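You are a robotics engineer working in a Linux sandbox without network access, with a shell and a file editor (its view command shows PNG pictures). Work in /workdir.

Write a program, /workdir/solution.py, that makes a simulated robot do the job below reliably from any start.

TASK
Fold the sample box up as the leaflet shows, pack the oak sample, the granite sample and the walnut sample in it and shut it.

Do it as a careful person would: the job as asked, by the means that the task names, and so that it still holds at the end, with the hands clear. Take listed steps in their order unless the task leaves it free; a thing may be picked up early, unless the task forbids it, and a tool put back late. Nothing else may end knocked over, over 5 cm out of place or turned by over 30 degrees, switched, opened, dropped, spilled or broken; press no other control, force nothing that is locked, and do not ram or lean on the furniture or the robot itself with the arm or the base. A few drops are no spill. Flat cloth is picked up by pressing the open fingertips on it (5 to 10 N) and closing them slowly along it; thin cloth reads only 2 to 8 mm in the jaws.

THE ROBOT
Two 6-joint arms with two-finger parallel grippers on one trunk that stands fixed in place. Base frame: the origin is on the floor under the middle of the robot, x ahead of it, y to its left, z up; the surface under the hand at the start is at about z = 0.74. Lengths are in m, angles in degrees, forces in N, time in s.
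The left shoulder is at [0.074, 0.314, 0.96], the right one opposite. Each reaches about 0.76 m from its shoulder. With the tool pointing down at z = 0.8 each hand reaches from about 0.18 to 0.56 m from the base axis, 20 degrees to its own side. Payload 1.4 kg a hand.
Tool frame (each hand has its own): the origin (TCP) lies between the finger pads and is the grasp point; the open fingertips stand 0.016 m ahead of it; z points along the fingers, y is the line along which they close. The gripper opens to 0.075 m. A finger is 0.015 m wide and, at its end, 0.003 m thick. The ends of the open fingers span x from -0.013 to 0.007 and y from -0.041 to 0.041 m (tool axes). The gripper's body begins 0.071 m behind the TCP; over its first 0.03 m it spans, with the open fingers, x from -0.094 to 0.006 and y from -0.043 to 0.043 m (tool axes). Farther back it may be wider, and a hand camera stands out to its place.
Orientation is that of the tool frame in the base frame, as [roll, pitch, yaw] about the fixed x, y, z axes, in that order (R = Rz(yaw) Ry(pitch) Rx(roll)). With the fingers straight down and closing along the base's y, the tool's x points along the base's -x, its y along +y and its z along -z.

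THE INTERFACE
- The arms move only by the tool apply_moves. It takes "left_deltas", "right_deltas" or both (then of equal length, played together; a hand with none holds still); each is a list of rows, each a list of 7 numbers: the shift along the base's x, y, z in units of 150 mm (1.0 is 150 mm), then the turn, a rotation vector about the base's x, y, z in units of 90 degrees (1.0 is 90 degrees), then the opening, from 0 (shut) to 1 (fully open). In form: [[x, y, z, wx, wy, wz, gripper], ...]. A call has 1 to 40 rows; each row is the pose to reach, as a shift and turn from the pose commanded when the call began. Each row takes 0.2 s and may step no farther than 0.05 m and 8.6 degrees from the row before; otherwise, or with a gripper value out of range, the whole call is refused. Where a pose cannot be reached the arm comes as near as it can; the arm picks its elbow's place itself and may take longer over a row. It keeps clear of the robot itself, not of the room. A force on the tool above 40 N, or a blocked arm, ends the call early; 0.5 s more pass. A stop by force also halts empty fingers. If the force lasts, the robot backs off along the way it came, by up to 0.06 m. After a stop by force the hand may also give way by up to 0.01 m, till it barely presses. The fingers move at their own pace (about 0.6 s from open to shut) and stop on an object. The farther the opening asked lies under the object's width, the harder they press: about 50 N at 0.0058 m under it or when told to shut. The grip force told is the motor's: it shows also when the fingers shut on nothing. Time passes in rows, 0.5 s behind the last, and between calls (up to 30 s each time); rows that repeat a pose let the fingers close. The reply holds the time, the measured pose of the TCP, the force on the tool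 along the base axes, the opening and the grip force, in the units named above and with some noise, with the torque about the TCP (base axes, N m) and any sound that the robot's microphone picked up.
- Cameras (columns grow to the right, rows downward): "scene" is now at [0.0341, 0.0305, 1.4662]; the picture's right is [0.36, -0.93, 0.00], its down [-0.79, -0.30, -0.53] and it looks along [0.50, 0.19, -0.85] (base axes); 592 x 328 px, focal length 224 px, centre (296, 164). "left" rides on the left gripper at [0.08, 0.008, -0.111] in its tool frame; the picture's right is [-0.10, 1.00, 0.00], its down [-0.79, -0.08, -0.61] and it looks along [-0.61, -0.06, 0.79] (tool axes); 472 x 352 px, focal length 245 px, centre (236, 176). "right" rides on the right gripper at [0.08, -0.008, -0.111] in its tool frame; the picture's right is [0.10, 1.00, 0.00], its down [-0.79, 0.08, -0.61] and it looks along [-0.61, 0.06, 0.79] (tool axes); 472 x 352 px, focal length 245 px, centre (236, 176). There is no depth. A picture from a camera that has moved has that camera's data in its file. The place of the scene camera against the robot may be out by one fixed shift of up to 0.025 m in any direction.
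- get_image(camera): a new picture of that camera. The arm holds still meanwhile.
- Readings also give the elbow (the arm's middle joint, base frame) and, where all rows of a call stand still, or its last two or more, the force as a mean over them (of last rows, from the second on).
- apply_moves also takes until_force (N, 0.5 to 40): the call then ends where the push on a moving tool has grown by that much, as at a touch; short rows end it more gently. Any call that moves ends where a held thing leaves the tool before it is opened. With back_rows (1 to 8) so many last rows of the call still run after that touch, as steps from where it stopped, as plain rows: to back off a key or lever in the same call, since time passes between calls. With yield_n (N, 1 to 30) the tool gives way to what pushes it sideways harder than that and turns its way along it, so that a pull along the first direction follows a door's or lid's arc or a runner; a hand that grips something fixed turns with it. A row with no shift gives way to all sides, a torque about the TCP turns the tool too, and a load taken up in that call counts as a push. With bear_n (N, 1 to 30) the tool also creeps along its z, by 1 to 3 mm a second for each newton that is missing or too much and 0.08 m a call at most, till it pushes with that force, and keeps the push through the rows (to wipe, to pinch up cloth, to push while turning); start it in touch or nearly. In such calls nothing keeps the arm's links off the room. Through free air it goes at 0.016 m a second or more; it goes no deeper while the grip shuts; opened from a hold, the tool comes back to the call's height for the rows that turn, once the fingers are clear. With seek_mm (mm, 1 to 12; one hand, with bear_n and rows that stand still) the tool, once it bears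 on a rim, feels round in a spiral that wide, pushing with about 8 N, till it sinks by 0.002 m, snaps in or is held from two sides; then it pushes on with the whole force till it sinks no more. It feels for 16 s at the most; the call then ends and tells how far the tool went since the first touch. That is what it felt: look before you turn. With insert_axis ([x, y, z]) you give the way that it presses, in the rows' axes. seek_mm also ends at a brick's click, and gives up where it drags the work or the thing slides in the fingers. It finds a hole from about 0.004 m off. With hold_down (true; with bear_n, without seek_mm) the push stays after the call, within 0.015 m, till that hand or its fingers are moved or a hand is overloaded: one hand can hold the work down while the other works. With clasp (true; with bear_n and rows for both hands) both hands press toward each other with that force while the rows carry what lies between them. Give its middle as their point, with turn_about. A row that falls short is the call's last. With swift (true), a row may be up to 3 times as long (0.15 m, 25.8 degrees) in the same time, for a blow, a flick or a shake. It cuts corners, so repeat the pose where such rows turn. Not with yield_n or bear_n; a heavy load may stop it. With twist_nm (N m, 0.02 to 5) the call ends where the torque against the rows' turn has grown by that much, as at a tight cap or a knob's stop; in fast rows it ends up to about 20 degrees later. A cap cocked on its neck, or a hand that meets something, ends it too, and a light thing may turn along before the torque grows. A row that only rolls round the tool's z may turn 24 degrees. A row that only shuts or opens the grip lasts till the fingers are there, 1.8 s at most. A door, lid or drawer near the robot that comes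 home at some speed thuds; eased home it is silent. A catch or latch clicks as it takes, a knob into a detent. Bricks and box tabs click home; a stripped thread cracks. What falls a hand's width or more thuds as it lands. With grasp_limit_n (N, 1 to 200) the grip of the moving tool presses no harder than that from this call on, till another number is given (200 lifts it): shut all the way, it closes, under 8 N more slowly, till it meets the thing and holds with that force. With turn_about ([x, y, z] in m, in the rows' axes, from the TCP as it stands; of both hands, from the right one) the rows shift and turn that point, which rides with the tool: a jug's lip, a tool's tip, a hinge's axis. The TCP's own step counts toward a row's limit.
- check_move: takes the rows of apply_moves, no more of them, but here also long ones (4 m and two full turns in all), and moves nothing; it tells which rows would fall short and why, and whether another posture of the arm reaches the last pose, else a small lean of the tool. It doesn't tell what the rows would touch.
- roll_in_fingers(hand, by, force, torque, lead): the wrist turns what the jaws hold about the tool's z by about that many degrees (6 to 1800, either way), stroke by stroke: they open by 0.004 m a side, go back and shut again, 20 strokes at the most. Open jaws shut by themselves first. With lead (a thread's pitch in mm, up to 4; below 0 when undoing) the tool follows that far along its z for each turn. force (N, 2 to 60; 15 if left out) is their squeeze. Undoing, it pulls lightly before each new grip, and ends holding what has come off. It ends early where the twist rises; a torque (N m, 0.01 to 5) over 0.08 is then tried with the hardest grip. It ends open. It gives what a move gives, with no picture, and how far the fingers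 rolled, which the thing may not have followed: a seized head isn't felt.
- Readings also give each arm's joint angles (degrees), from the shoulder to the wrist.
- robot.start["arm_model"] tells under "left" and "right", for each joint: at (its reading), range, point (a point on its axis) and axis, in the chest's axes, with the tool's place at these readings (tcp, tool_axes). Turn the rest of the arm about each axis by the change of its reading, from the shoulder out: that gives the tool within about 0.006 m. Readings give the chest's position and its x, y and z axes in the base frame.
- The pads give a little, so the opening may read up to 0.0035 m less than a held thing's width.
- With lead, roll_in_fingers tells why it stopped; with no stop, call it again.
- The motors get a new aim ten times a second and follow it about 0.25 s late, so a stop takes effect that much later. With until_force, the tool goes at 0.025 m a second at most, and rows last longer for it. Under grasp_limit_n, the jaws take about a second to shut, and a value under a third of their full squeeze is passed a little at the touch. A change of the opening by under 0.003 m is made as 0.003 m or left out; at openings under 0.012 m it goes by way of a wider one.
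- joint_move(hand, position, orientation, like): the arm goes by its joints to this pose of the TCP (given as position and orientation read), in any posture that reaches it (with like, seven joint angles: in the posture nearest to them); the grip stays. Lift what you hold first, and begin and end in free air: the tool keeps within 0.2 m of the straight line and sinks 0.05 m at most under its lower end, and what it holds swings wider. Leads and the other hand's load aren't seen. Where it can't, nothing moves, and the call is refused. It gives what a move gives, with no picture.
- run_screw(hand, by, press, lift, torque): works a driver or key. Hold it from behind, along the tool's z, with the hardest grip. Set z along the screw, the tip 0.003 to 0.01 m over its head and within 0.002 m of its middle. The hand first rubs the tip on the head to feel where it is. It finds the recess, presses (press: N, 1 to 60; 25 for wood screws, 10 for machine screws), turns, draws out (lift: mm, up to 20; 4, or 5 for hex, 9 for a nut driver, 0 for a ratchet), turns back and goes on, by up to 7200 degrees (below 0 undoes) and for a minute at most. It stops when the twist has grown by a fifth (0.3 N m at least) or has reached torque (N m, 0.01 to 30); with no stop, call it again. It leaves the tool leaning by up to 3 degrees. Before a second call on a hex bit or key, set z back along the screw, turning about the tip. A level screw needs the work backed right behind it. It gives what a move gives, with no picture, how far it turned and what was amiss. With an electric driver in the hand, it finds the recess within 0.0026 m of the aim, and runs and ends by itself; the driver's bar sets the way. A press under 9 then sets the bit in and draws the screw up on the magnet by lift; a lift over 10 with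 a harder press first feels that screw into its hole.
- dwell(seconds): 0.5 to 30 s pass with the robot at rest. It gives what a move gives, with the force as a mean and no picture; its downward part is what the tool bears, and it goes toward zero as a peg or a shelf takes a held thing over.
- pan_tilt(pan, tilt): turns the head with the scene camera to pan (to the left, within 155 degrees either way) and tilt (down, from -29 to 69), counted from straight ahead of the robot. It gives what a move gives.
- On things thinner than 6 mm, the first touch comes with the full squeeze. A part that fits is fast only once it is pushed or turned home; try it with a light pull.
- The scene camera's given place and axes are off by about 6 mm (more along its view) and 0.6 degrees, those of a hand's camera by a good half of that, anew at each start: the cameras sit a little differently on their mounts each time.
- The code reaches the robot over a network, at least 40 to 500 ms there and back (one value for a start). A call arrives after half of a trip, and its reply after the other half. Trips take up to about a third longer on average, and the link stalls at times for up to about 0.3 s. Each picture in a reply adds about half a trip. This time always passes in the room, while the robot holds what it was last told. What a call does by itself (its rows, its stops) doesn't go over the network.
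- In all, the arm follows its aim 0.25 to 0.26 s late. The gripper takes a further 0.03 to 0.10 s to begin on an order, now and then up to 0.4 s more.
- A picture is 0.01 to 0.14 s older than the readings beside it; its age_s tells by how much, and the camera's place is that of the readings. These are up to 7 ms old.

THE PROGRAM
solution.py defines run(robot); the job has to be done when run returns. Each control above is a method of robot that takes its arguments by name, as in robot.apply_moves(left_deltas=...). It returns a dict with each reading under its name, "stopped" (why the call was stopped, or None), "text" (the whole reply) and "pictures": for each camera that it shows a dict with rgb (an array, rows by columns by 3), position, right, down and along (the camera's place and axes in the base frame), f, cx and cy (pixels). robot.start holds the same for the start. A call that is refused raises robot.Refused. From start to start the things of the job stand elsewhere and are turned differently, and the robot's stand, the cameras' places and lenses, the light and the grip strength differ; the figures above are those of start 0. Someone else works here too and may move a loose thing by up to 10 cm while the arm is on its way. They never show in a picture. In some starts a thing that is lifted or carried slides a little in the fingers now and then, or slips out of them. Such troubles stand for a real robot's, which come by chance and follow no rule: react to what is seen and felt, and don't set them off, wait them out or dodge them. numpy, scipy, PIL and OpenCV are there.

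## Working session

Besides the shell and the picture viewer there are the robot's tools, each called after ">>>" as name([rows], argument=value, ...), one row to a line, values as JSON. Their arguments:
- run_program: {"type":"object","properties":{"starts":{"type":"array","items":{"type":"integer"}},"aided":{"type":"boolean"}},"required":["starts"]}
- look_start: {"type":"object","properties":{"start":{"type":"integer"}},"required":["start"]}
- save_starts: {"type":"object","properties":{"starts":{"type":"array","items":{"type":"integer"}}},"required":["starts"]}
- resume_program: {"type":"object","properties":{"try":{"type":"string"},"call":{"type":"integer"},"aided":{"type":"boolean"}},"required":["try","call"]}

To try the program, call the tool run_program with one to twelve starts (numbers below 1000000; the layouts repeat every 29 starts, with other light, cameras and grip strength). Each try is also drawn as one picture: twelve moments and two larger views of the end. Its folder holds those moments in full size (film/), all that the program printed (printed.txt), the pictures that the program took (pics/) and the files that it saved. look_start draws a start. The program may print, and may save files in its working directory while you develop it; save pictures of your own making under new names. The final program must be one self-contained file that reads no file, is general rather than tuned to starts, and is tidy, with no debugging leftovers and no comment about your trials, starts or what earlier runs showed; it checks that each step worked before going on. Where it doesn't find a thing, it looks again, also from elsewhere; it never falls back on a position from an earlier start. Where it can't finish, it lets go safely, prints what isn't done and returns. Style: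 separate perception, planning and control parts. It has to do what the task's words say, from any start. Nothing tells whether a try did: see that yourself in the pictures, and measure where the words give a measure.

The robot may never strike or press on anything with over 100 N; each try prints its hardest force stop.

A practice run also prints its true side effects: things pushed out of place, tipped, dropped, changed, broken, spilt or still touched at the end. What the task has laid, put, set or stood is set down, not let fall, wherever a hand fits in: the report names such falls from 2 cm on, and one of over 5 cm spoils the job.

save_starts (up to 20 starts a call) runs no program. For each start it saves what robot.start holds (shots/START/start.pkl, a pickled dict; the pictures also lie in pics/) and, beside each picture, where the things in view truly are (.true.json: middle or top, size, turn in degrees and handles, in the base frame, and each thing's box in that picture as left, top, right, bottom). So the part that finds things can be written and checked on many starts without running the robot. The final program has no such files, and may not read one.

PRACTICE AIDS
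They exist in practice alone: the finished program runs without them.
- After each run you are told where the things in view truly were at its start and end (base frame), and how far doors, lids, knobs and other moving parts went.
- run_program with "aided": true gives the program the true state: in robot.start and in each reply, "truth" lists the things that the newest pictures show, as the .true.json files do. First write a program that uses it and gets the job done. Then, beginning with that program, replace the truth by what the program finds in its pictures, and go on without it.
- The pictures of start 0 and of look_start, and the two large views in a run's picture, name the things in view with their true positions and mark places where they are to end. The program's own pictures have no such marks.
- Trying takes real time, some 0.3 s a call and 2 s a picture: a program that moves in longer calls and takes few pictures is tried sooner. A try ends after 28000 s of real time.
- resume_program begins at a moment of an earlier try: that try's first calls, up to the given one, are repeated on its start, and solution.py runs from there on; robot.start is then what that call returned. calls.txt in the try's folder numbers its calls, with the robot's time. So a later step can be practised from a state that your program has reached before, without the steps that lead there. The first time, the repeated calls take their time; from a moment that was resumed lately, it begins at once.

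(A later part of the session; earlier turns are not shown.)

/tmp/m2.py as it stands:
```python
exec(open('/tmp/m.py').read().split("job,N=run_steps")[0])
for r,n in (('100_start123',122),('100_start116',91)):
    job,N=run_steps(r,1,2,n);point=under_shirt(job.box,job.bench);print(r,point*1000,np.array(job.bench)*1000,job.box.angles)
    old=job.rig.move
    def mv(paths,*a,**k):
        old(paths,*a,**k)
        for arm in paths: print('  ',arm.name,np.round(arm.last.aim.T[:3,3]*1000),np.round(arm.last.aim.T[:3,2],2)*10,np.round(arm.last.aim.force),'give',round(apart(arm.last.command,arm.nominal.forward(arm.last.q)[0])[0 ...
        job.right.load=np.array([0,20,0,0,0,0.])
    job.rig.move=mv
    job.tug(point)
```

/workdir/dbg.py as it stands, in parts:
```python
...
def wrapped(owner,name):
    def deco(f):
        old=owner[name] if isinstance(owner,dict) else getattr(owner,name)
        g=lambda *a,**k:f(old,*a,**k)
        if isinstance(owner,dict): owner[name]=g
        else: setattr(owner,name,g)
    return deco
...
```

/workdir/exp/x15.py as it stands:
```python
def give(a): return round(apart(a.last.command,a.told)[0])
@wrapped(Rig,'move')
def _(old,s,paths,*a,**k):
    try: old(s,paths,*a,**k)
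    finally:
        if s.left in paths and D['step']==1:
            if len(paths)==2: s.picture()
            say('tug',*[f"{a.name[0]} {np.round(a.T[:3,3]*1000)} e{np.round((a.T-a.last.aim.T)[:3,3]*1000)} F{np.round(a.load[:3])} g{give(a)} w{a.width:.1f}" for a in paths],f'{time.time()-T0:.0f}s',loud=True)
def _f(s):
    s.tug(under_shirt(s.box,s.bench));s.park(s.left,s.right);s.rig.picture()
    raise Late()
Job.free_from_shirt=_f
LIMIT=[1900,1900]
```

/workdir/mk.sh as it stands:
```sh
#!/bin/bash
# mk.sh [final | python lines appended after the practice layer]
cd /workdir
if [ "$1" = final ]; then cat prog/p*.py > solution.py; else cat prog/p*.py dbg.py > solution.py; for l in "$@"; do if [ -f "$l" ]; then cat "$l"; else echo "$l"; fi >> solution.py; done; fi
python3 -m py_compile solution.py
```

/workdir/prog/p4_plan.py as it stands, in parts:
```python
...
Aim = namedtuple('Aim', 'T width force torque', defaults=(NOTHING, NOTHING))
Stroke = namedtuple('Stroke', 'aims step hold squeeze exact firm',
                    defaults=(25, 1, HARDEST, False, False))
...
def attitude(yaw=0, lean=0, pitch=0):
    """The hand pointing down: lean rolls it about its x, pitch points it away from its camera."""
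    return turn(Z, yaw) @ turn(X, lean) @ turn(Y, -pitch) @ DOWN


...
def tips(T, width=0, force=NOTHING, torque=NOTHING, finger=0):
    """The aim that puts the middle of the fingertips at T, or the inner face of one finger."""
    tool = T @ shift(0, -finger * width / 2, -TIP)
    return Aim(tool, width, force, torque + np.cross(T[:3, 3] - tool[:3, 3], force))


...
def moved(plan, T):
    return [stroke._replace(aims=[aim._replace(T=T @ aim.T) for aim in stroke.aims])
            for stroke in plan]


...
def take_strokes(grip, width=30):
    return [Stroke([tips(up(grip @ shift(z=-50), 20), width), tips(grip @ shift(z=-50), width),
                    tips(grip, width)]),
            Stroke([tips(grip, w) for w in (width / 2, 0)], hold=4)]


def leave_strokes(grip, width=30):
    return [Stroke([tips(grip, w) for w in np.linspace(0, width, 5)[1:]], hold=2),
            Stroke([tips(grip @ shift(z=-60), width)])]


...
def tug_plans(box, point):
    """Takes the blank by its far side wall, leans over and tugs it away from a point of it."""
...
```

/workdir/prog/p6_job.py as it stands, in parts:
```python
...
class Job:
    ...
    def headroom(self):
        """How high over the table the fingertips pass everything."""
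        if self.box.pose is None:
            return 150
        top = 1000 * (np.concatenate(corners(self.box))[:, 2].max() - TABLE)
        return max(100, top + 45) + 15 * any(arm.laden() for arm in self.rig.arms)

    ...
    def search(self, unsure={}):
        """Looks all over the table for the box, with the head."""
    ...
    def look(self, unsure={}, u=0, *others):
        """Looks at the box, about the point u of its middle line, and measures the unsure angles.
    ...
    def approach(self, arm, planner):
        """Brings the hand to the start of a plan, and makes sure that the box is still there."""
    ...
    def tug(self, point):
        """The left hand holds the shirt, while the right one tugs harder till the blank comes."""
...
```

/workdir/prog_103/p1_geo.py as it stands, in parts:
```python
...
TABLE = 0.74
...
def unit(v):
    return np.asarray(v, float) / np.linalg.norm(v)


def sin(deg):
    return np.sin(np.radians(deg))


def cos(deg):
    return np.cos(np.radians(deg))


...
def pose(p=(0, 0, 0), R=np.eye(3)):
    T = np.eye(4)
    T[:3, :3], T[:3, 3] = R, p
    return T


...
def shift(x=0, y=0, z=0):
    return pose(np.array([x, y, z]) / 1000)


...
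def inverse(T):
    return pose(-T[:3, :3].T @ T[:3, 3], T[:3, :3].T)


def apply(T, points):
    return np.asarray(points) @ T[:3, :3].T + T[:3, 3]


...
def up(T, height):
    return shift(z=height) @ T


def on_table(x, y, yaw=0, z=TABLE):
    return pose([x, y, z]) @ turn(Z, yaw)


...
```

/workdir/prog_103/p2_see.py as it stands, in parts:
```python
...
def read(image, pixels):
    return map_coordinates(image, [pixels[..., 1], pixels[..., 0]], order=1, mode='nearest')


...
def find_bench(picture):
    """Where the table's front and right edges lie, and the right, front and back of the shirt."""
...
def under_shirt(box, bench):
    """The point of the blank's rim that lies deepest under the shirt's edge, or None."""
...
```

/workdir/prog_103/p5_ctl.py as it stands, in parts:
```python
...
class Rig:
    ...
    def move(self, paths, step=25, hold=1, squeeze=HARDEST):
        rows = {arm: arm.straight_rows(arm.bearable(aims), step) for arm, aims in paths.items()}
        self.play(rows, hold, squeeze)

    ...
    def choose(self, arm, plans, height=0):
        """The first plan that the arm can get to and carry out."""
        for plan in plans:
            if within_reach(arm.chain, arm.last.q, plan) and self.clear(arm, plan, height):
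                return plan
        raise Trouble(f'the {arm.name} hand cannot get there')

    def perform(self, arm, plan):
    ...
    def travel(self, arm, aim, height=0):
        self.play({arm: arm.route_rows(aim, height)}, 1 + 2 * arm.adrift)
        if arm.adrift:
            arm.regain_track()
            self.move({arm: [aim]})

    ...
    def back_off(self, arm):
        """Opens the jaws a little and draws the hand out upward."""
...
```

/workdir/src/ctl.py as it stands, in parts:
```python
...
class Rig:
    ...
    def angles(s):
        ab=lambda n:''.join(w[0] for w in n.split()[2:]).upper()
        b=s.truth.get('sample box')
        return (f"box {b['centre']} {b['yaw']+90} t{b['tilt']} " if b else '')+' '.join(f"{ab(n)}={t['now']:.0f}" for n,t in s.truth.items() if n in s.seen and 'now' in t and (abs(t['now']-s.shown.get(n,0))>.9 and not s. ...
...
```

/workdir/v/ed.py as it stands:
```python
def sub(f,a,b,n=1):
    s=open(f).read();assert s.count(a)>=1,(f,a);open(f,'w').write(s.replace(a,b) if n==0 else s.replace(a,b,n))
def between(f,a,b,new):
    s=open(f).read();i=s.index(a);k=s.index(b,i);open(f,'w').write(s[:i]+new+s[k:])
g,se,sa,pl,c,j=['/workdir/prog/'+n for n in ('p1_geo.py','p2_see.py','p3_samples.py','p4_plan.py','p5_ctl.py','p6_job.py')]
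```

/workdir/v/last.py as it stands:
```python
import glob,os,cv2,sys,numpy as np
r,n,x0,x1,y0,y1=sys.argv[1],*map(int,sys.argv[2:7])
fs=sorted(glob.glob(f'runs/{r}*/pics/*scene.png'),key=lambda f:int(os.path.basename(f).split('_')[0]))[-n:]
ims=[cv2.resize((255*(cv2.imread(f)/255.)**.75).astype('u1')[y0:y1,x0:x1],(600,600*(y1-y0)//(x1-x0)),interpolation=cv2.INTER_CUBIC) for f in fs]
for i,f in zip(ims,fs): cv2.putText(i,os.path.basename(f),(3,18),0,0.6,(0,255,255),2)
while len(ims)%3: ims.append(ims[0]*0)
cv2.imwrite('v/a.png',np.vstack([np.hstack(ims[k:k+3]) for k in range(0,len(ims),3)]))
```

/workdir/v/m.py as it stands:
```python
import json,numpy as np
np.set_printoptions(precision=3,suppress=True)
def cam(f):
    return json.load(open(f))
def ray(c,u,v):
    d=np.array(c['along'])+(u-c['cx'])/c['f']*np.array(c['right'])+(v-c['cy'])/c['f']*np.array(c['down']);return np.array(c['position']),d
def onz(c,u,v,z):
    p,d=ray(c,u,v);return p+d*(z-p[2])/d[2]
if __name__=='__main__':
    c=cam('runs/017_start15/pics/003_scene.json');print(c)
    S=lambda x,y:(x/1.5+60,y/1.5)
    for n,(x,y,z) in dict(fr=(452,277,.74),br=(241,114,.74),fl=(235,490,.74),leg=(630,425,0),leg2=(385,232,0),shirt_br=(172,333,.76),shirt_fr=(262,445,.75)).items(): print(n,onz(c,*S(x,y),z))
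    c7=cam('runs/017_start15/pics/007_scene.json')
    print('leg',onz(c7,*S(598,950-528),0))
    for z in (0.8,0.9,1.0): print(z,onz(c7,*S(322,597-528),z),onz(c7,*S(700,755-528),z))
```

View /workdir/v/a.png

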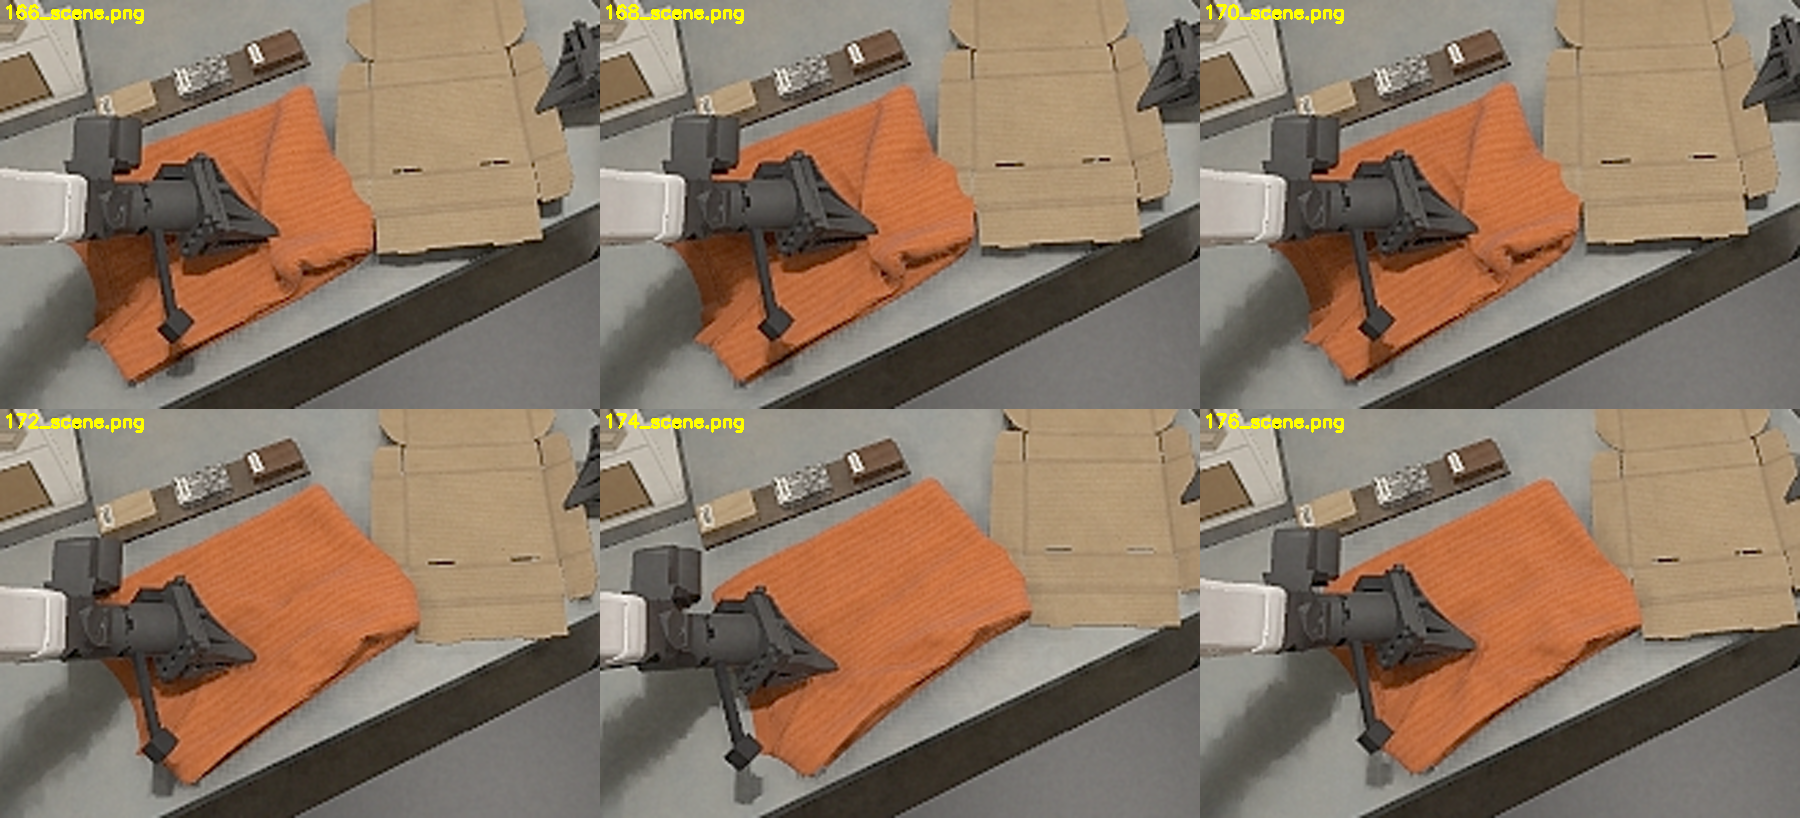

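```bash
cd /workdir; python3 - <<'P'
exec(open('/workdir/v/ed.py').read())
between(pl,"# The stages of a tug","\n\ndef place_for_sides",'''# The stages of a tug: how much farther it goes, and with what force.
TUGS = ((50, 8), (15, 17), (12, 23), (12, 25), (12, 25), (12, 25), (12, 26), (12, 26))
''')
between(pl,"def pinch_plans","def take_strokes",'''def pinch_point(bench, point, aside):
    """A point on the shirt near its edge, so far aside from a point and toward the middle."""
    toward = np.sign(bench.shirt_front + bench.shirt_back - 2 * point[0])
    return np.array([point[0] + toward * aside / 1000, bench.shirt + 0.045, TABLE])


def pinch_plans(point, way):
    """Pinches the shirt at a point, leans over, tugs it along a way and lays it back."""
    for lean, yaw, pitch in itertools.product((52, 44, 34), (0, -20, 20), (0, 12, 24)):
        foot = on_table(*point[:2], yaw)
        down, leaning = (up(foot, h) @ attitude(0, -a, pitch) for h, a in ((10, 0), (40, lean)))
        yield [Stroke([tips(up(down, h), 56) for h in (70, 24)]),
               Stroke([tips(down, 56), tips(down, 56, -12 * Z)], 10, 2),
               Stroke([tips(down, width, -12 * Z) for width in np.linspace(48, 0, 6)], hold=3),
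               Stroke([tips(up(down, 20)), tips(leaning)], 15),
               Stroke([tips(leaning, 0, force * way) for _, force in TUGS]),
               Stroke([tips(leaning), tips(up(down, 16))], 15),
               Stroke([tips(up(down, 16), 40)], hold=3), Stroke([tips(up(down, 70), 40)])]


''')
between(pl,"def tug_plans","def tray_grip",'''def tug_plans(box, point):
    """Takes the blank by its far side wall, leans over and holds it against tugs from a point.

    The arm is stiffest along its fingers.
    """
    def on_wall(angle, lean, height=0):
        return (box.pose @ shift(along, -101.5 - 24 * cos(angle), 24 * sin(angle) + height)
                @ attitude(0, lean, pitch))

    u, v, _ = 1000 * apply(inverse(box.pose), point)
    in_line = np.clip(u - (120 + v) * box.pose[1, 0] / box.pose[1, 1], -50, 50)
    for lean, along, pitch in itertools.product((58, 50, 42, 30), (in_line, 30), (0, -15, 15, -30)):
        grip, leaning = on_wall(box.angles['side', -1], 30), on_wall(90 - lean, lean, 25)
        way = unit((grip[:3, 3] - point) * [1, 1, 0])
        yield [*take_strokes(grip, 44), Stroke([tips(leaning)], 12),
               Stroke([tips(leaning, 0, force * way) for _, force in TUGS]),
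               *moved([Stroke([tips(leaning), tips(grip)], 12), *leave_strokes(grip, 44)],
                      shift(y=-100))]


''')
between(j,"    def tug(self, point):","    def hold_lid",'''    def tug(self, point, depth):
        """Peels the shirt off the blank, which lies so deep under it, from a point of the shirt."""
        left, right = self.rig.arms
        hold = self.approach(right, lambda box: tug_plans(box, point))
        self.rig.perform(right, hold[:3])
        way = -unit(hold[3].aims[0].force)
        pinch = self.rig.choose(left, pinch_plans(point, way))
        self.rig.travel(left, pinch[0].aims[0], self.headroom())
        self.rig.perform(left, pinch[:4])
        start, free = (left.T - right.T)[:3, 3], False
        with contextlib.suppress(Halted):
            for (step, force), pull, brace in zip(TUGS, pinch[4].aims, hold[3].aims):
                stretch = 1000 * way @ ((left.T - right.T)[:3, 3] - start)
                pull = pull._replace(T=shift(*(stretch + step) * way) @ pull.T)
                self.rig.move({left: [pull], right: [brace]}, 15, 2)
                if force > 15 and way @ (right.load - left.load)[:3] < 12:
                    free = left.width > 2
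                    break
        leave = moved(hold[4:], shift(y=100 - free * (depth + 20)))
        self.rig.move({left: [Aim(left.T, 0)], right: leave[0].aims[:1]})
        try:
            self.rig.perform(left, pinch[5:])
        except Halted:
            self.rig.back_off(left)
        self.rig.perform(right, leave)

    def free_from_shirt(self):
        """Keeps a blank that was tucked into the shirt's edge from taking the shirt along."""
        for aside in (60, 100, 20):
            point = under_shirt(self.box, self.bench)
            if not self.tucked or point is None:
                return
            self.tug(pinch_point(self.bench, point, aside), 1000 * (point[1] - self.bench.shirt))
            self.bench = find_bench(self.search()) or self.bench
            self.look()

''')
P
sed -i 's/    job.tug(point)/    job.tug(pinch_point(job.bench,point,60),1000*(point[1]-job.bench.shirt))/; s/,job.box.angles)$/)/' /tmp/m2.py; sed -i 's/        job.right.load=np.array(\[0,20,0,0,0,0.\])/        job.right.load=np.array([0,20,0,0,0,0.]);job.left.load=-job.right.load/' /tmp/m2.py; python3 /tmp/m2.py | cut -c1-120
python3 - <<'P'
s=open('/workdir/exp/x15.py').read()
s=s.replace("s.tug(under_shirt(s.box,s.bench));","p=under_shirt(s.box,s.bench);s.tug(pinch_point(s.bench,p,60),1000*(p[1]-s.bench.shirt));")
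open('/workdir/exp/x15.py','w').write(s)
P
./mk.sh exp/x15.py
```

```text
100_start123 [376.5 -22.5 740. ] [ 242. -574.  -86.  294.  570.]
   right [ 426. -332.  776.] [ 2.   4.6 -8.7] [0. 0. 0.] give 8 44.0
   right [ 426. -332.  776.] [ 2.   4.6 -8.7] [0. 0. 0.] give 8 0.0
   right [ 419. -348.  786.] [ 3.3  7.8 -5.3] [0. 0. 0.] give 2 0.0
   left [433. -41. 790.] [ 2.1 -0.  -9.8] [0. 0. 0.] give 9 56.0
   left [433. -41. 766.] [ 2.1 -0.  -9.8] [  0.   0. -12.] give 61 56.0
   left [433. -41. 766.] [ 2.1 -0.  -9.8] [  0.   0. -12.] give 61 0.0
   left [433. -29. 790.] [ 2.1 -7.7 -6. ] [0. 0. 0.] give 7 0.0
   left [435.  21. 790.] [ 2.1 -7.7 -6. ] [0. 8. 0.] give 29 0.0
   right [ 419. -348.  786.] [ 3.3  7.8 -5.3] [-0. -8.  0.] give 31 0.0
   left [435.  36. 790.] [ 2.1 -7.7 -6. ] [ 0. 17.  0.] give 61 0.0
   right [ 419. -348.  786.] [ 3.3  7.8 -5.3] [ -0. -17.   0.] give 65 0.0
   left [435.  48. 790.] [ 2.1 -7.7 -6. ] [ 1. 23.  0.] give 81 0.0
   right [ 419. -348.  786.] [ 3.3  7.8 -5.3] [ -1. -23.   0.] give 89 0.0
   left [436.  60. 790.] [ 2.1 -7.7 -6. ] [ 1. 25.  0.] give 87 0.0
   right [ 419. -348.  786.] [ 3.3  7.8 -5.3] [ -1. -24.   0.] give 92 0.0
   left [436.  72. 790.] [ 2.1 -7.7 -6. ] [ 1. 25.  0.] give 86 0.0
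   right [ 419. -348.  786.] [ 3.3  7.8 -5.3] [ -1. -24.   0.] give 92 0.0
   left [436.  84. 790.] [ 2.1 -7.7 -6. ] [ 1. 25.  0.] give 85 0.0
   right [ 419. -348.  786.] [ 3.3  7.8 -5.3] [ -1. -24.   0.] give 92 0.0
   left [437.  96. 790.] [ 2.1 -7.7 -6. ] [ 1. 26.  0.] give 88 0.0
   right [ 419. -348.  786.] [ 3.3  7.8 -5.3] [ -1. -24.   0.] give 92 0.0
   left [437. 108. 790.] [ 2.1 -7.7 -6. ] [ 1. 26.  0.] give 87 0.0
   right [ 419. -348.  786.] [ 3.3  7.8 -5.3] [ -1. -24.   0.] give 92 0.0
   left [437. 108. 790.] [ 2.1 -7.7 -6. ] [0. 0. 0.] give 4 0.0
   right [ 419. -348.  786.] [ 3.3  7.8 -5.3] [0. 0. 0.] give 2 0.0
   left [433. -41. 782.] [ 2.1 -0.  -9.8] [0. 0. 0.] give 4 0.0
   left [433. -41. 782.] [ 2.1 -0.  -9.8] [0. 0. 0.] give 4 40.0
   left [433. -41. 836.] [ 2.1 -0.  -9.8] [0. 0. 0.] give 9 40.0
   right [ 426. -332.  776.] [ 2.   4.6 -8.7] [0. 0. 0.] give 2 0.0
   right [ 426. -332.  776.] [ 2.   4.6 -8.7] [0. 0. 0.] give 2 44.0
   right [ 414. -360.  828.] [ 2.   4.6 -8.7] [0. 0. 0.] give 7 44.0
100_start116 [309.3 107.6 740. ] [ 186. -418.   66.  238.  518.]
   right [ 369. -171.  774.] [ 0.5  5.  -8.7] [0. 0. 0.] give 8 44.0
   right [ 369. -171.  774.] [ 0.5  5.  -8.7] [0. 0. 0.] give 8 0.0
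   right [ 368. -184.  786.] [ 0.9  8.4 -5.3] [0. 0. 0.] give 2 0.0
   left [369. 111. 790.] [ -0.  -0. -10.] [0. 0. 0.] give 7 56.0
   left [369. 111. 766.] [ -0.  -0. -10.] [  0.   0. -12.] give 33 56.0
   left [369. 111. 766.] [ -0.  -0. -10.] [  0.   0. -12.] give 33 0.0
   left [369. 124. 790.] [-0.  -7.9 -6.2] [0. 0. 0.] give 6 0.0
   left [369. 174. 790.] [-0.  -7.9 -6.2] [-0.  8.  0.] give 24 0.0
   right [ 368. -184.  786.] [ 0.9  8.4 -5.3] [ 0. -8.  0.] give 22 0.0
   left [369. 189. 790.] [-0.  -7.9 -6.2] [-0. 17.  0.] give 51 0.0
   right [ 368. -184.  786.] [ 0.9  8.4 -5.3] [  0. -17.   0.] give 46 0.0
   left [369. 201. 790.] [-0.  -7.9 -6.2] [-0. 23.  0.] give 71 0.0
   right [ 368. -184.  786.] [ 0.9  8.4 -5.3] [  0. -23.   0.] give 63 0.0
   left [369. 213. 790.] [-0.  -7.9 -6.2] [-0. 25.  0.] give 80 0.0
   right [ 368. -184.  786.] [ 0.9  8.4 -5.3] [  0. -25.   0.] give 68 0.0
   left [369. 225. 790.] [-0.  -7.9 -6.2] [-0. 25.  0.] give 81 0.0
   right [ 368. -184.  786.] [ 0.9  8.4 -5.3] [  0. -25.   0.] give 68 0.0
   left [369. 237. 790.] [-0.  -7.9 -6.2] [-0. 25.  0.] give 83 0.0
   right [ 368. -184.  786.] [ 0.9  8.4 -5.3] [  0. -25.   0.] give 68 0.0
   left [369. 249. 790.] [-0.  -7.9 -6.2] [-0. 26.  0.] give 88 0.0
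   right [ 368. -184.  786.] [ 0.9  8.4 -5.3] [  0. -26.   0.] give 71 0.0
   left [369. 261. 790.] [-0.  -7.9 -6.2] [-0. 26.  0.] give 89 0.0
   right [ 368. -184.  786.] [ 0.9  8.4 -5.3] [  0. -26.   0.] give 71 0.0
   left [369. 261. 790.] [ 0.  -7.9 -6.2] [0. 0. 0.] give 4 0.0
   right [ 368. -184.  786.] [ 0.9  8.4 -5.3] [0. 0. 0.] give 2 0.0
   left [369. 111. 782.] [ -0.  -0. -10.] [0. 0. 0.] give 3 0.0
   left [369. 111. 782.] [ -0.  -0. -10.] [0. 0. 0.] give 3 40.0
   left [369. 111. 836.] [ -0.  -0. -10.] [0. 0. 0.] give 7 40.0
   right [ 369. -171.  774.] [ 0.5  5.  -8.7] [0. 0. 0.] give 6 0.0
   right [ 369. -171.  774.] [ 0.5  5.  -8.7] [0. 0. 0.] give 6 44.0
   right [ 366. -201.  826.] [ 0.5  5.  -8.7] [0. 0. 0.] give 7 44.0
```

>>> resume_program(try="100_start123", call=122)

```text
start 123: the program ran to its end; ended at 298 s after 41 calls; force stops 0; side effects: none; picture: runs/107_start123/film.png
truly, at the start (base frame, m): sample box middle [0.418, -0.229, 0.742], turned -114.0 degrees; oak sample middle [0.651, 0.146, 0.758], turned -179.0 degrees; sample box inside top [0.419, -0.23, 0.744], turned -114.0 degrees; granite sample middle [0.654, 0.04, 0.758], turned -179.0 degrees; walnut sample middle [0.656, -0.066, 0.758], turned -179.0 degrees; sample box front wall middle [0.325, -0.189, 0.742], turned to -0.1 degrees (shut 90.0, open 0.0); sample box wall top middle [0.3, -0.177, 0.742], turned to -0.0 degrees (shut 90.0, open 0.0); sample box right front ear middle [0.273, -0.304, 0.742], turned to -0.0 degrees (shut 90.0, open 0.0); sample box inner wall middle [0.275, -0.166, 0.742], turned to -0.0 degrees (shut 90.0, open 0.0); sample box right side middle [0.367, -0.345, 0.742], turned to 0.0 degrees (shut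 90.0, open 0.0); sample box left front ear middle [0.375, -0.073, 0.744], turned to 1.0 degrees (shut 90.0, open 0.0); sample box back wall middle [0.511, -0.27, 0.742], turned to 0.0 degrees (shut 90.0, open 0.0); sample box left side middle [0.469, -0.114, 0.743], turned to 0.0 degrees (shut 90.0, open 0.0); sample box right back ear middle [0.459, -0.385, 0.742], turned to 0.1 degrees (shut 90.0, open 0.0); sample box left back ear middle [0.561, -0.155, 0.743], turned to -0.0 degrees (shut 90.0, open 0.0); sample box lid middle [0.598, -0.309, 0.742], turned to 0.0 degrees (shut 90.0, open 0.0)
truly, at the end (base frame, m): sample box middle [0.431, -0.21, 0.743], turned -112.0 degrees; oak sample middle [0.651, 0.146, 0.758], turned -179.0 degrees; sample box inside top [0.432, -0.211, 0.745], turned -112.0 degrees; granite sample middle [0.654, 0.04, 0.758], turned -179.0 degrees; walnut sample middle [0.656, -0.066, 0.758], turned -179.0 degrees; sample box right side middle [0.388, -0.315, 0.764], turned to 61.1 degrees (shut 90.0, open 0.0); sample box right front ear middle [0.293, -0.277, 0.763], turned to -1.2 degrees (shut 90.0, open 0.0); sample box right back ear middle [0.481, -0.353, 0.763], turned to 0.3 degrees (shut 90.0, open 0.0); orange work t-shirt middle [0.436, 0.071, 0.752], its own corners (two of the hem, then the upper outer ends) [[0.391, 0.228, 0.748], [0.484, 0.227, 0.75], [0.536, 0.124, 0.75], [0.336, 0.125, 0.75]], the middle of its top edge [0.437, 0.248, 0.742], 26% lying open; sample box front wall middle [0.337, -0.172, 0.743], turned to -0.3 degrees (shut 90.0, open 0.0); sample box wall top middle [0.311, -0.161, 0.743], turned to -0.0 degrees (shut 90.0, open 0.0); sample box right lid wing middle [0.572, -0.393, 0.742], turned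 to 0.1 degrees (shut 90.0, open 0.0); sample box inner wall middle [0.286, -0.151, 0.743], turned to -0.0 degrees (shut 90.0, open 0.0); sample box back wall middle [0.524, -0.249, 0.743], turned to 0.1 degrees (shut 90.0, open 0.0)
truly, parts that move: sample box front wall turns from 90 (shut) to 0 (open) degrees: -0.1 at the start, -0.3 to 0.5 on the way, -0.3 at the end; sample box wall top turns from 90 (shut) to 0 (open) degrees: -0 at the start, -0 to -0 on the way, -0 at the end; sample box right front ear turns from 90 (shut) to 0 (open) degrees: -0 at the start, -1.2 to -0 on the way, -1.2 at the end; sample box inner wall turns from 90 (shut) to 0 (open) degrees: -0 at the start, -0 to -0 on the way, -0 at the end; sample box right side turns from 90 (shut) to 0 (open) degrees: 0 at the start, 0 to 68.9 on the way, 61.1 at the end; sample box left front ear turns from 90 (shut) to 0 (open) degrees: 1 at the start, 0.9 to 1.9 on the way, 1.9 at the end; sample box back wall turns from 90 (shut) to 0 (open) degrees: 0 at the start, -1.5 to 0.1 on the way, 0.1 at the end; sample box left side turns from 90 (shut) to 0 (open) degrees: 0 at the start, -2.1 to 5.5 on the way, -0.1 at the end
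[131] tug l [433. -44. 791.] e[-0. -3.  2.] F[0. 0. 2.] g11 w55.9 64s
[132] tug l [430. -43. 762.] e[-3. -2. -4.] F[-4.  3. 13.] g58 w55.9 96s
[133] says: stopped in row 3 (left hand): the held thing left the tool; the commanded pose is now the measured one
[135] tug l [431. -42. 761.] e[-2. -1. -4.] F[-4.  3. 13.] g57 w4.3 231s
[136] tug l [431. -23. 782.] e[-2.  5. -7.] F[ 0. -0.  2.] g3 w4.1 332s
[138] tug l [429.  20. 785.] e[-6. -2. -5.] F[  2. -11.  -2.] g31 w4.3 r [ 418. -356.  789.] e[-1. -6.  3.] F[ 2.  6. -2.] g28 w2.2 383s
[140] tug l [429.  32. 785.] e[-6. -1. -5.] F[  1. -19.  -2.] g61 w4.3 r [ 417. -355.  791.] e[-2. -5.  5.] F[-1. 17. -2.] g65 w2.2 436s
[142] tug l [432.  40. 787.] e[-3. -1. -3.] F[  0. -26.  -2.] g81 w4.3 r [ 418. -356.  793.] e[-1. -5.  7.] F[ 4. 16. -2.] g88 w2.2 471s
[144] tug l [432.  46. 787.] e[-3. -3. -2.] F[  0. -27.  -2.] g90 w4.3 r [ 418. -353.  794.] e[-2. -2.  8.] F[ 2. 22. -1.] g94 w2.2 502s
[146] tug l [432.  48. 788.] e[-3. -4. -1.] F[  1. -29.  -3.] g91 w4.3 r [ 418. -352.  795.] e[-1. -1.  9.] F[ 3. 24. -2.] g96 w2.2 531s
[148] tug l [432.  48. 788.] e[-3. -5. -1.] F[  1. -28.  -2.] g92 w4.3 r [ 418. -352.  795.] e[-1. -1.  9.] F[ 2. 23. -1.] g96 w2.2 571s
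[150] tug l [433.  49. 789.] e[-3. -4. -1.] F[  0. -29.  -1.] g93 w4.3 r [ 418. -351.  795.] e[-1. -1.  9.] F[ 2. 24. -1.] g96 w2.2 613s
[152] tug l [433.  49. 789.] e[-3. -4. -1.] F[ -0. -28.  -2.] g93 w4.3 r [ 418. -351.  796.] e[-1. -0.  9.] F[ 2. 24. -1.] g96 w2.2 646s
[154] tug l [423.  39. 792.] e[-10. -10.   3.] F[-2. -4.  1.] g13 w4.1 r [ 415. -340.  799.] e[-4. 11. 13.] F[ 1.  5. -0.] g18 w2.2 691s
[155] tug l [428. -39. 779.] e[-5.  2. -2.] F[-7.  7.  1.] g4 w3.8 808s
[156] tug l [428. -38. 780.] e[-5.  3. -2.] F[2. 0. 1.] g5 w39.7 872s
[157] tug l [431. -39. 831.] e[-2.  2. -5.] F[ 2. -3. -2.] g14 w39.7 894s
[163] LATE in 1
1@122 948s
```

```bash
cd /workdir; python3 v/last.py 107 9 170 330 140 260
```

```text
(no output)
```

View /workdir/v/a.png

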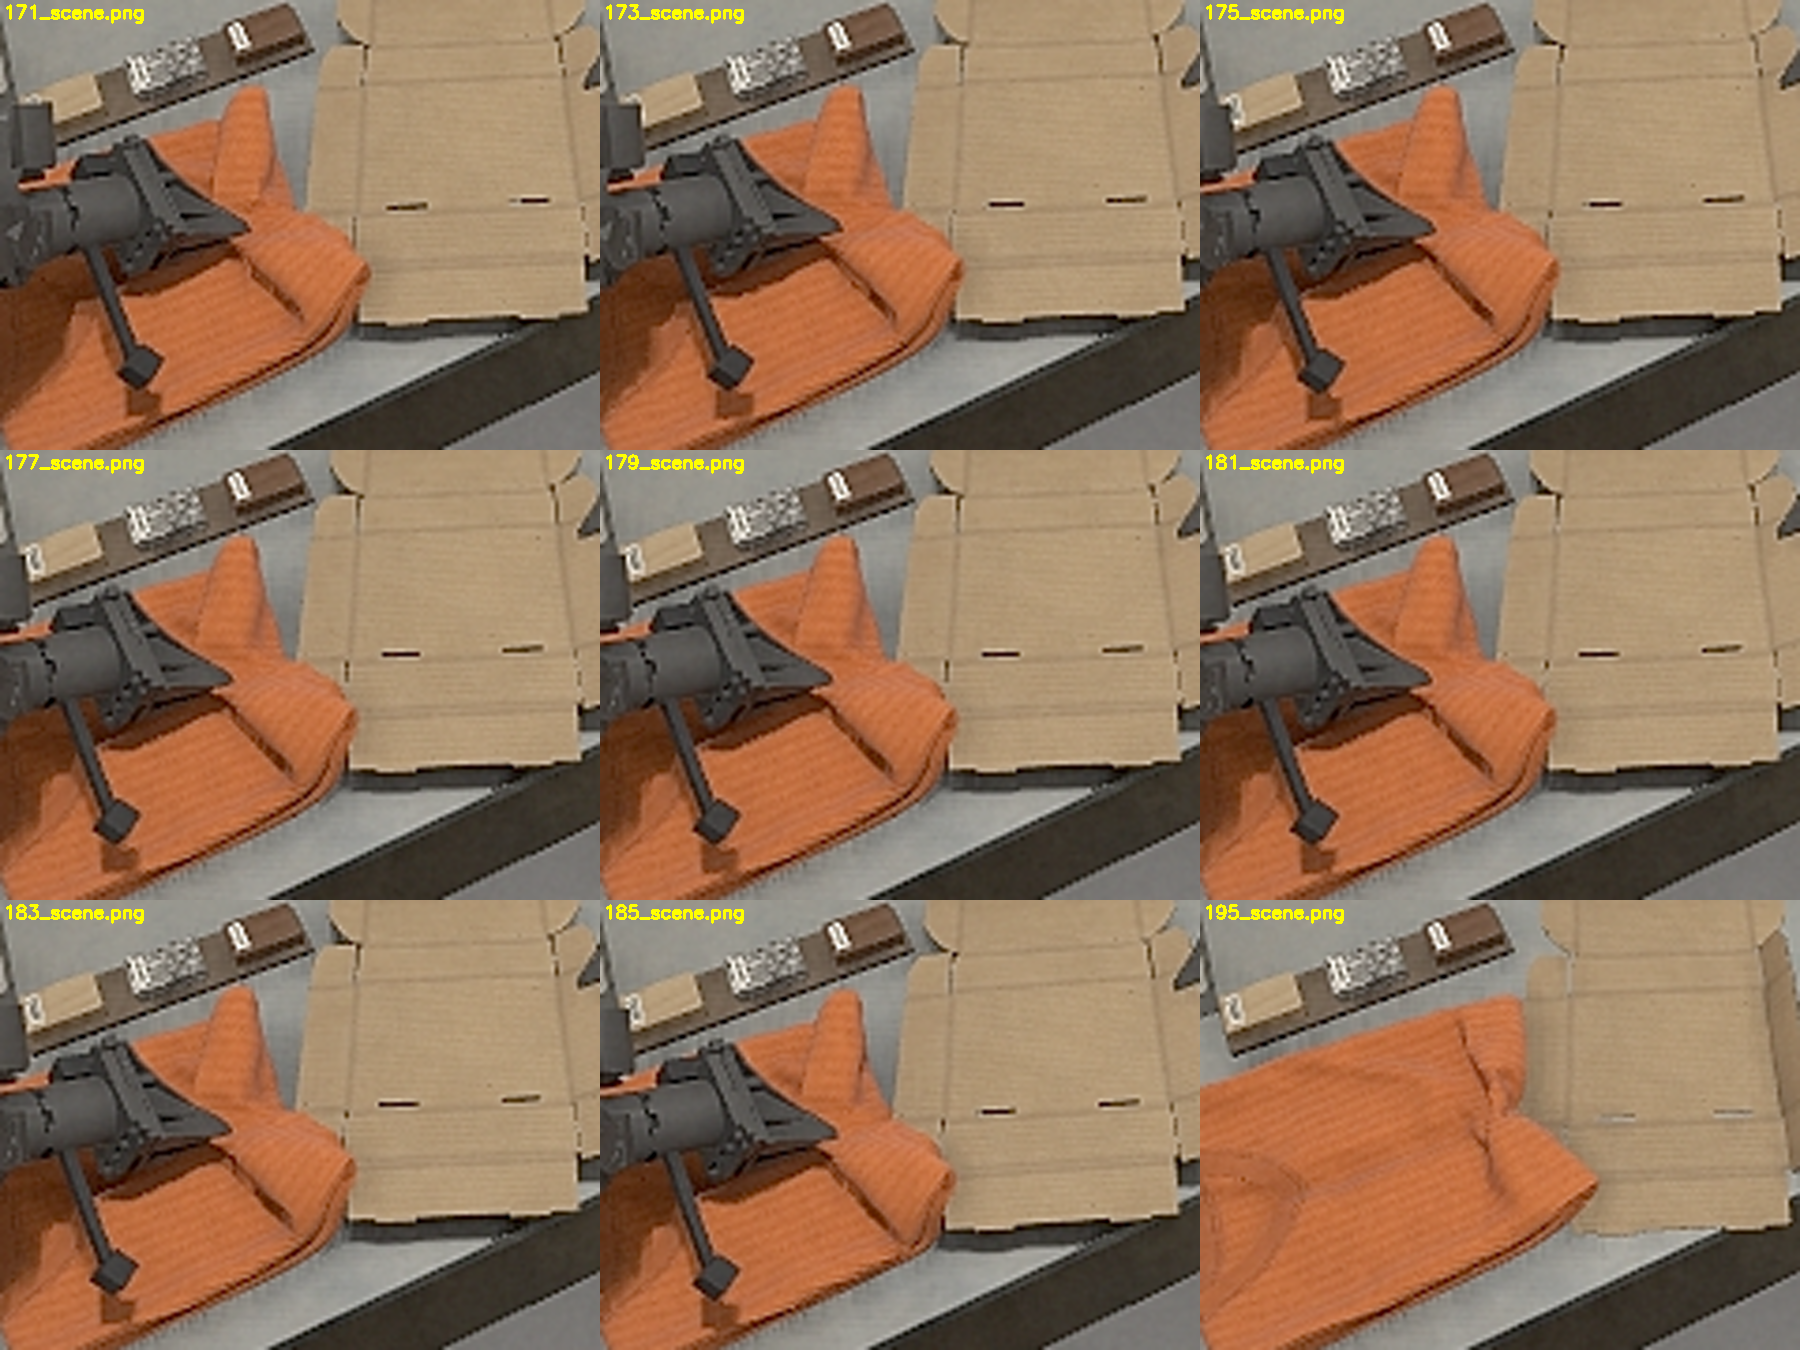

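```bash
cd /workdir; for d in runs/*_start*; do n=${d##*start}; l=$((n%29)); if [ $l = 0 -o $l = 7 -o $l = 14 ]; then echo -n "$(basename $d)(L$l,$(wc -l < $d/calls.txt 2>/dev/null)) "; fi; done 2>/dev/null; python3 -c "import mujoco" 2>&1 | tail -1
```

```text
066_start0(L0,536) 080_start72(L14,10) 080_start87(L0,10) 084_start116(L0,91) 085_start116(L0,117) 085_start123(L7,596) 086_start130(L14,160) 086_start145(L0,76) 086_start152(L7,120) 086_start174(L0,59) 099_start101(L14,27) 099_start116(L0,97) 099_start123(L7,128) 099_start130(L14,86) 099_start145(L0,130) 099_start152(L7,105) 099_start174(L0,105) 099_start29(L0,126) 100_start101(L14,534) 100_start116(L0,151) 100_start123(L7,159) 100_start174(L0,156) 101_start116(L0,109) 102_start116(L0,110) 103_start203(L0,801) 103_start210(L7,221) 104_start210(L7,) 105_start123(L7,135) 106_start123(L7,148) 107_start123(L7,163) 
```

```bash
cd /workdir; cut -c1-150 runs/085_start123/printed.txt | tail -12; grep -n "STEP" runs/085_start123/log.txt | head; python3 - <<'P'
import glob,os,cv2,numpy as np
fs=sorted(glob.glob('runs/085_start123/pics/*right.png'),key=lambda f:int(os.path.basename(f).split('_')[0]))
print(len(fs));fs=fs[22:58]
ims=[cv2.resize((255*(cv2.imread(f)/255.)**.75).astype('u1')[::-1,::-1],(315,235),interpolation=cv2.INTER_AREA) for f in fs]
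for i,f in zip(ims,fs): cv2.putText(i,os.path.basename(f)[:3],(3,18),0,0.6,(0,255,255),2)
while len(ims)%6: ims.append(ims[0]*0)
cv2.imwrite('v/a.png',np.vstack([np.hstack(ims[k:k+6]) for k in range(0,len(ims),6)]))
P
```

```text
[46] left calibrated True
[69] packed oak
[105] packed granite
[596] TROUBLE the walnut sample does not get into the tray ['pack:2079']
[596] GAVE UP the walnut sample does not get into the tray
1273s
82
```

View /workdir/v/a.png

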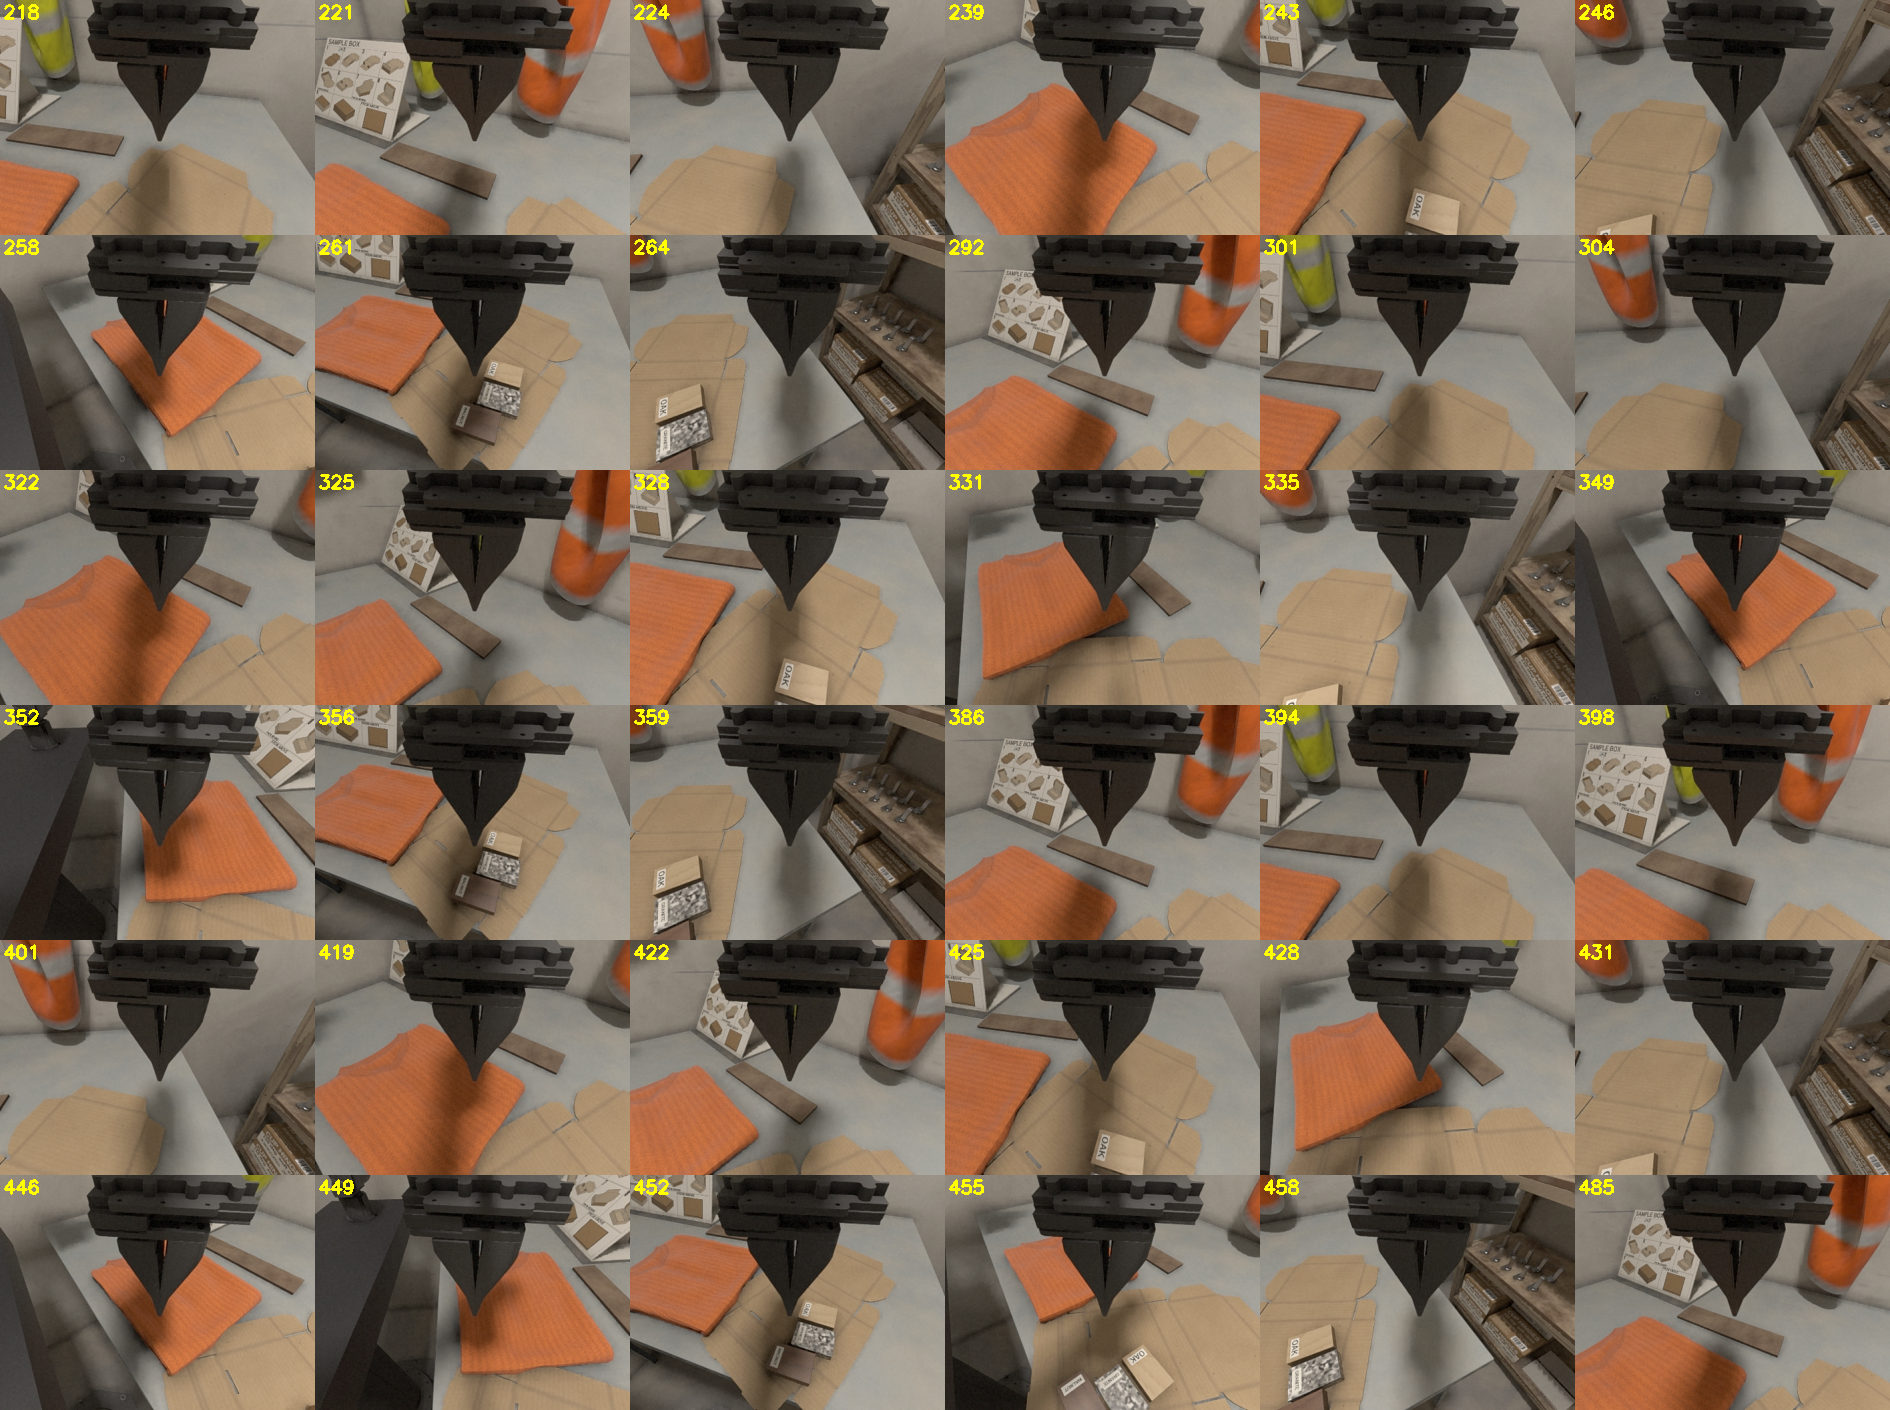

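```bash
cd /workdir; cat > exp/x16.py <<'P'
MOST_GIVE=150
TUGS=((60,10),(15,22),(12,28),(12,32),(12,32),(12,32),(12,35),(12,35),(12,35),(12,37))
ROCK=iter((0,0,0,0,50,-50,0,50,-50,0))
@wrapped(Rig,'move')
def _(old,s,paths,*a,**k):
    if len(paths)==2 and np.linalg.norm(paths[s.left][0].force)>5:
        p=paths[s.left][0];r=next(ROCK);paths={**paths,s.left:[p._replace(T=shift(r,0,0.4*abs(r))@p.T)]}
    old(s,paths,*a,**k)
P
./mk.sh exp/x15.py exp/x16.py
```

```text
(no output)
```

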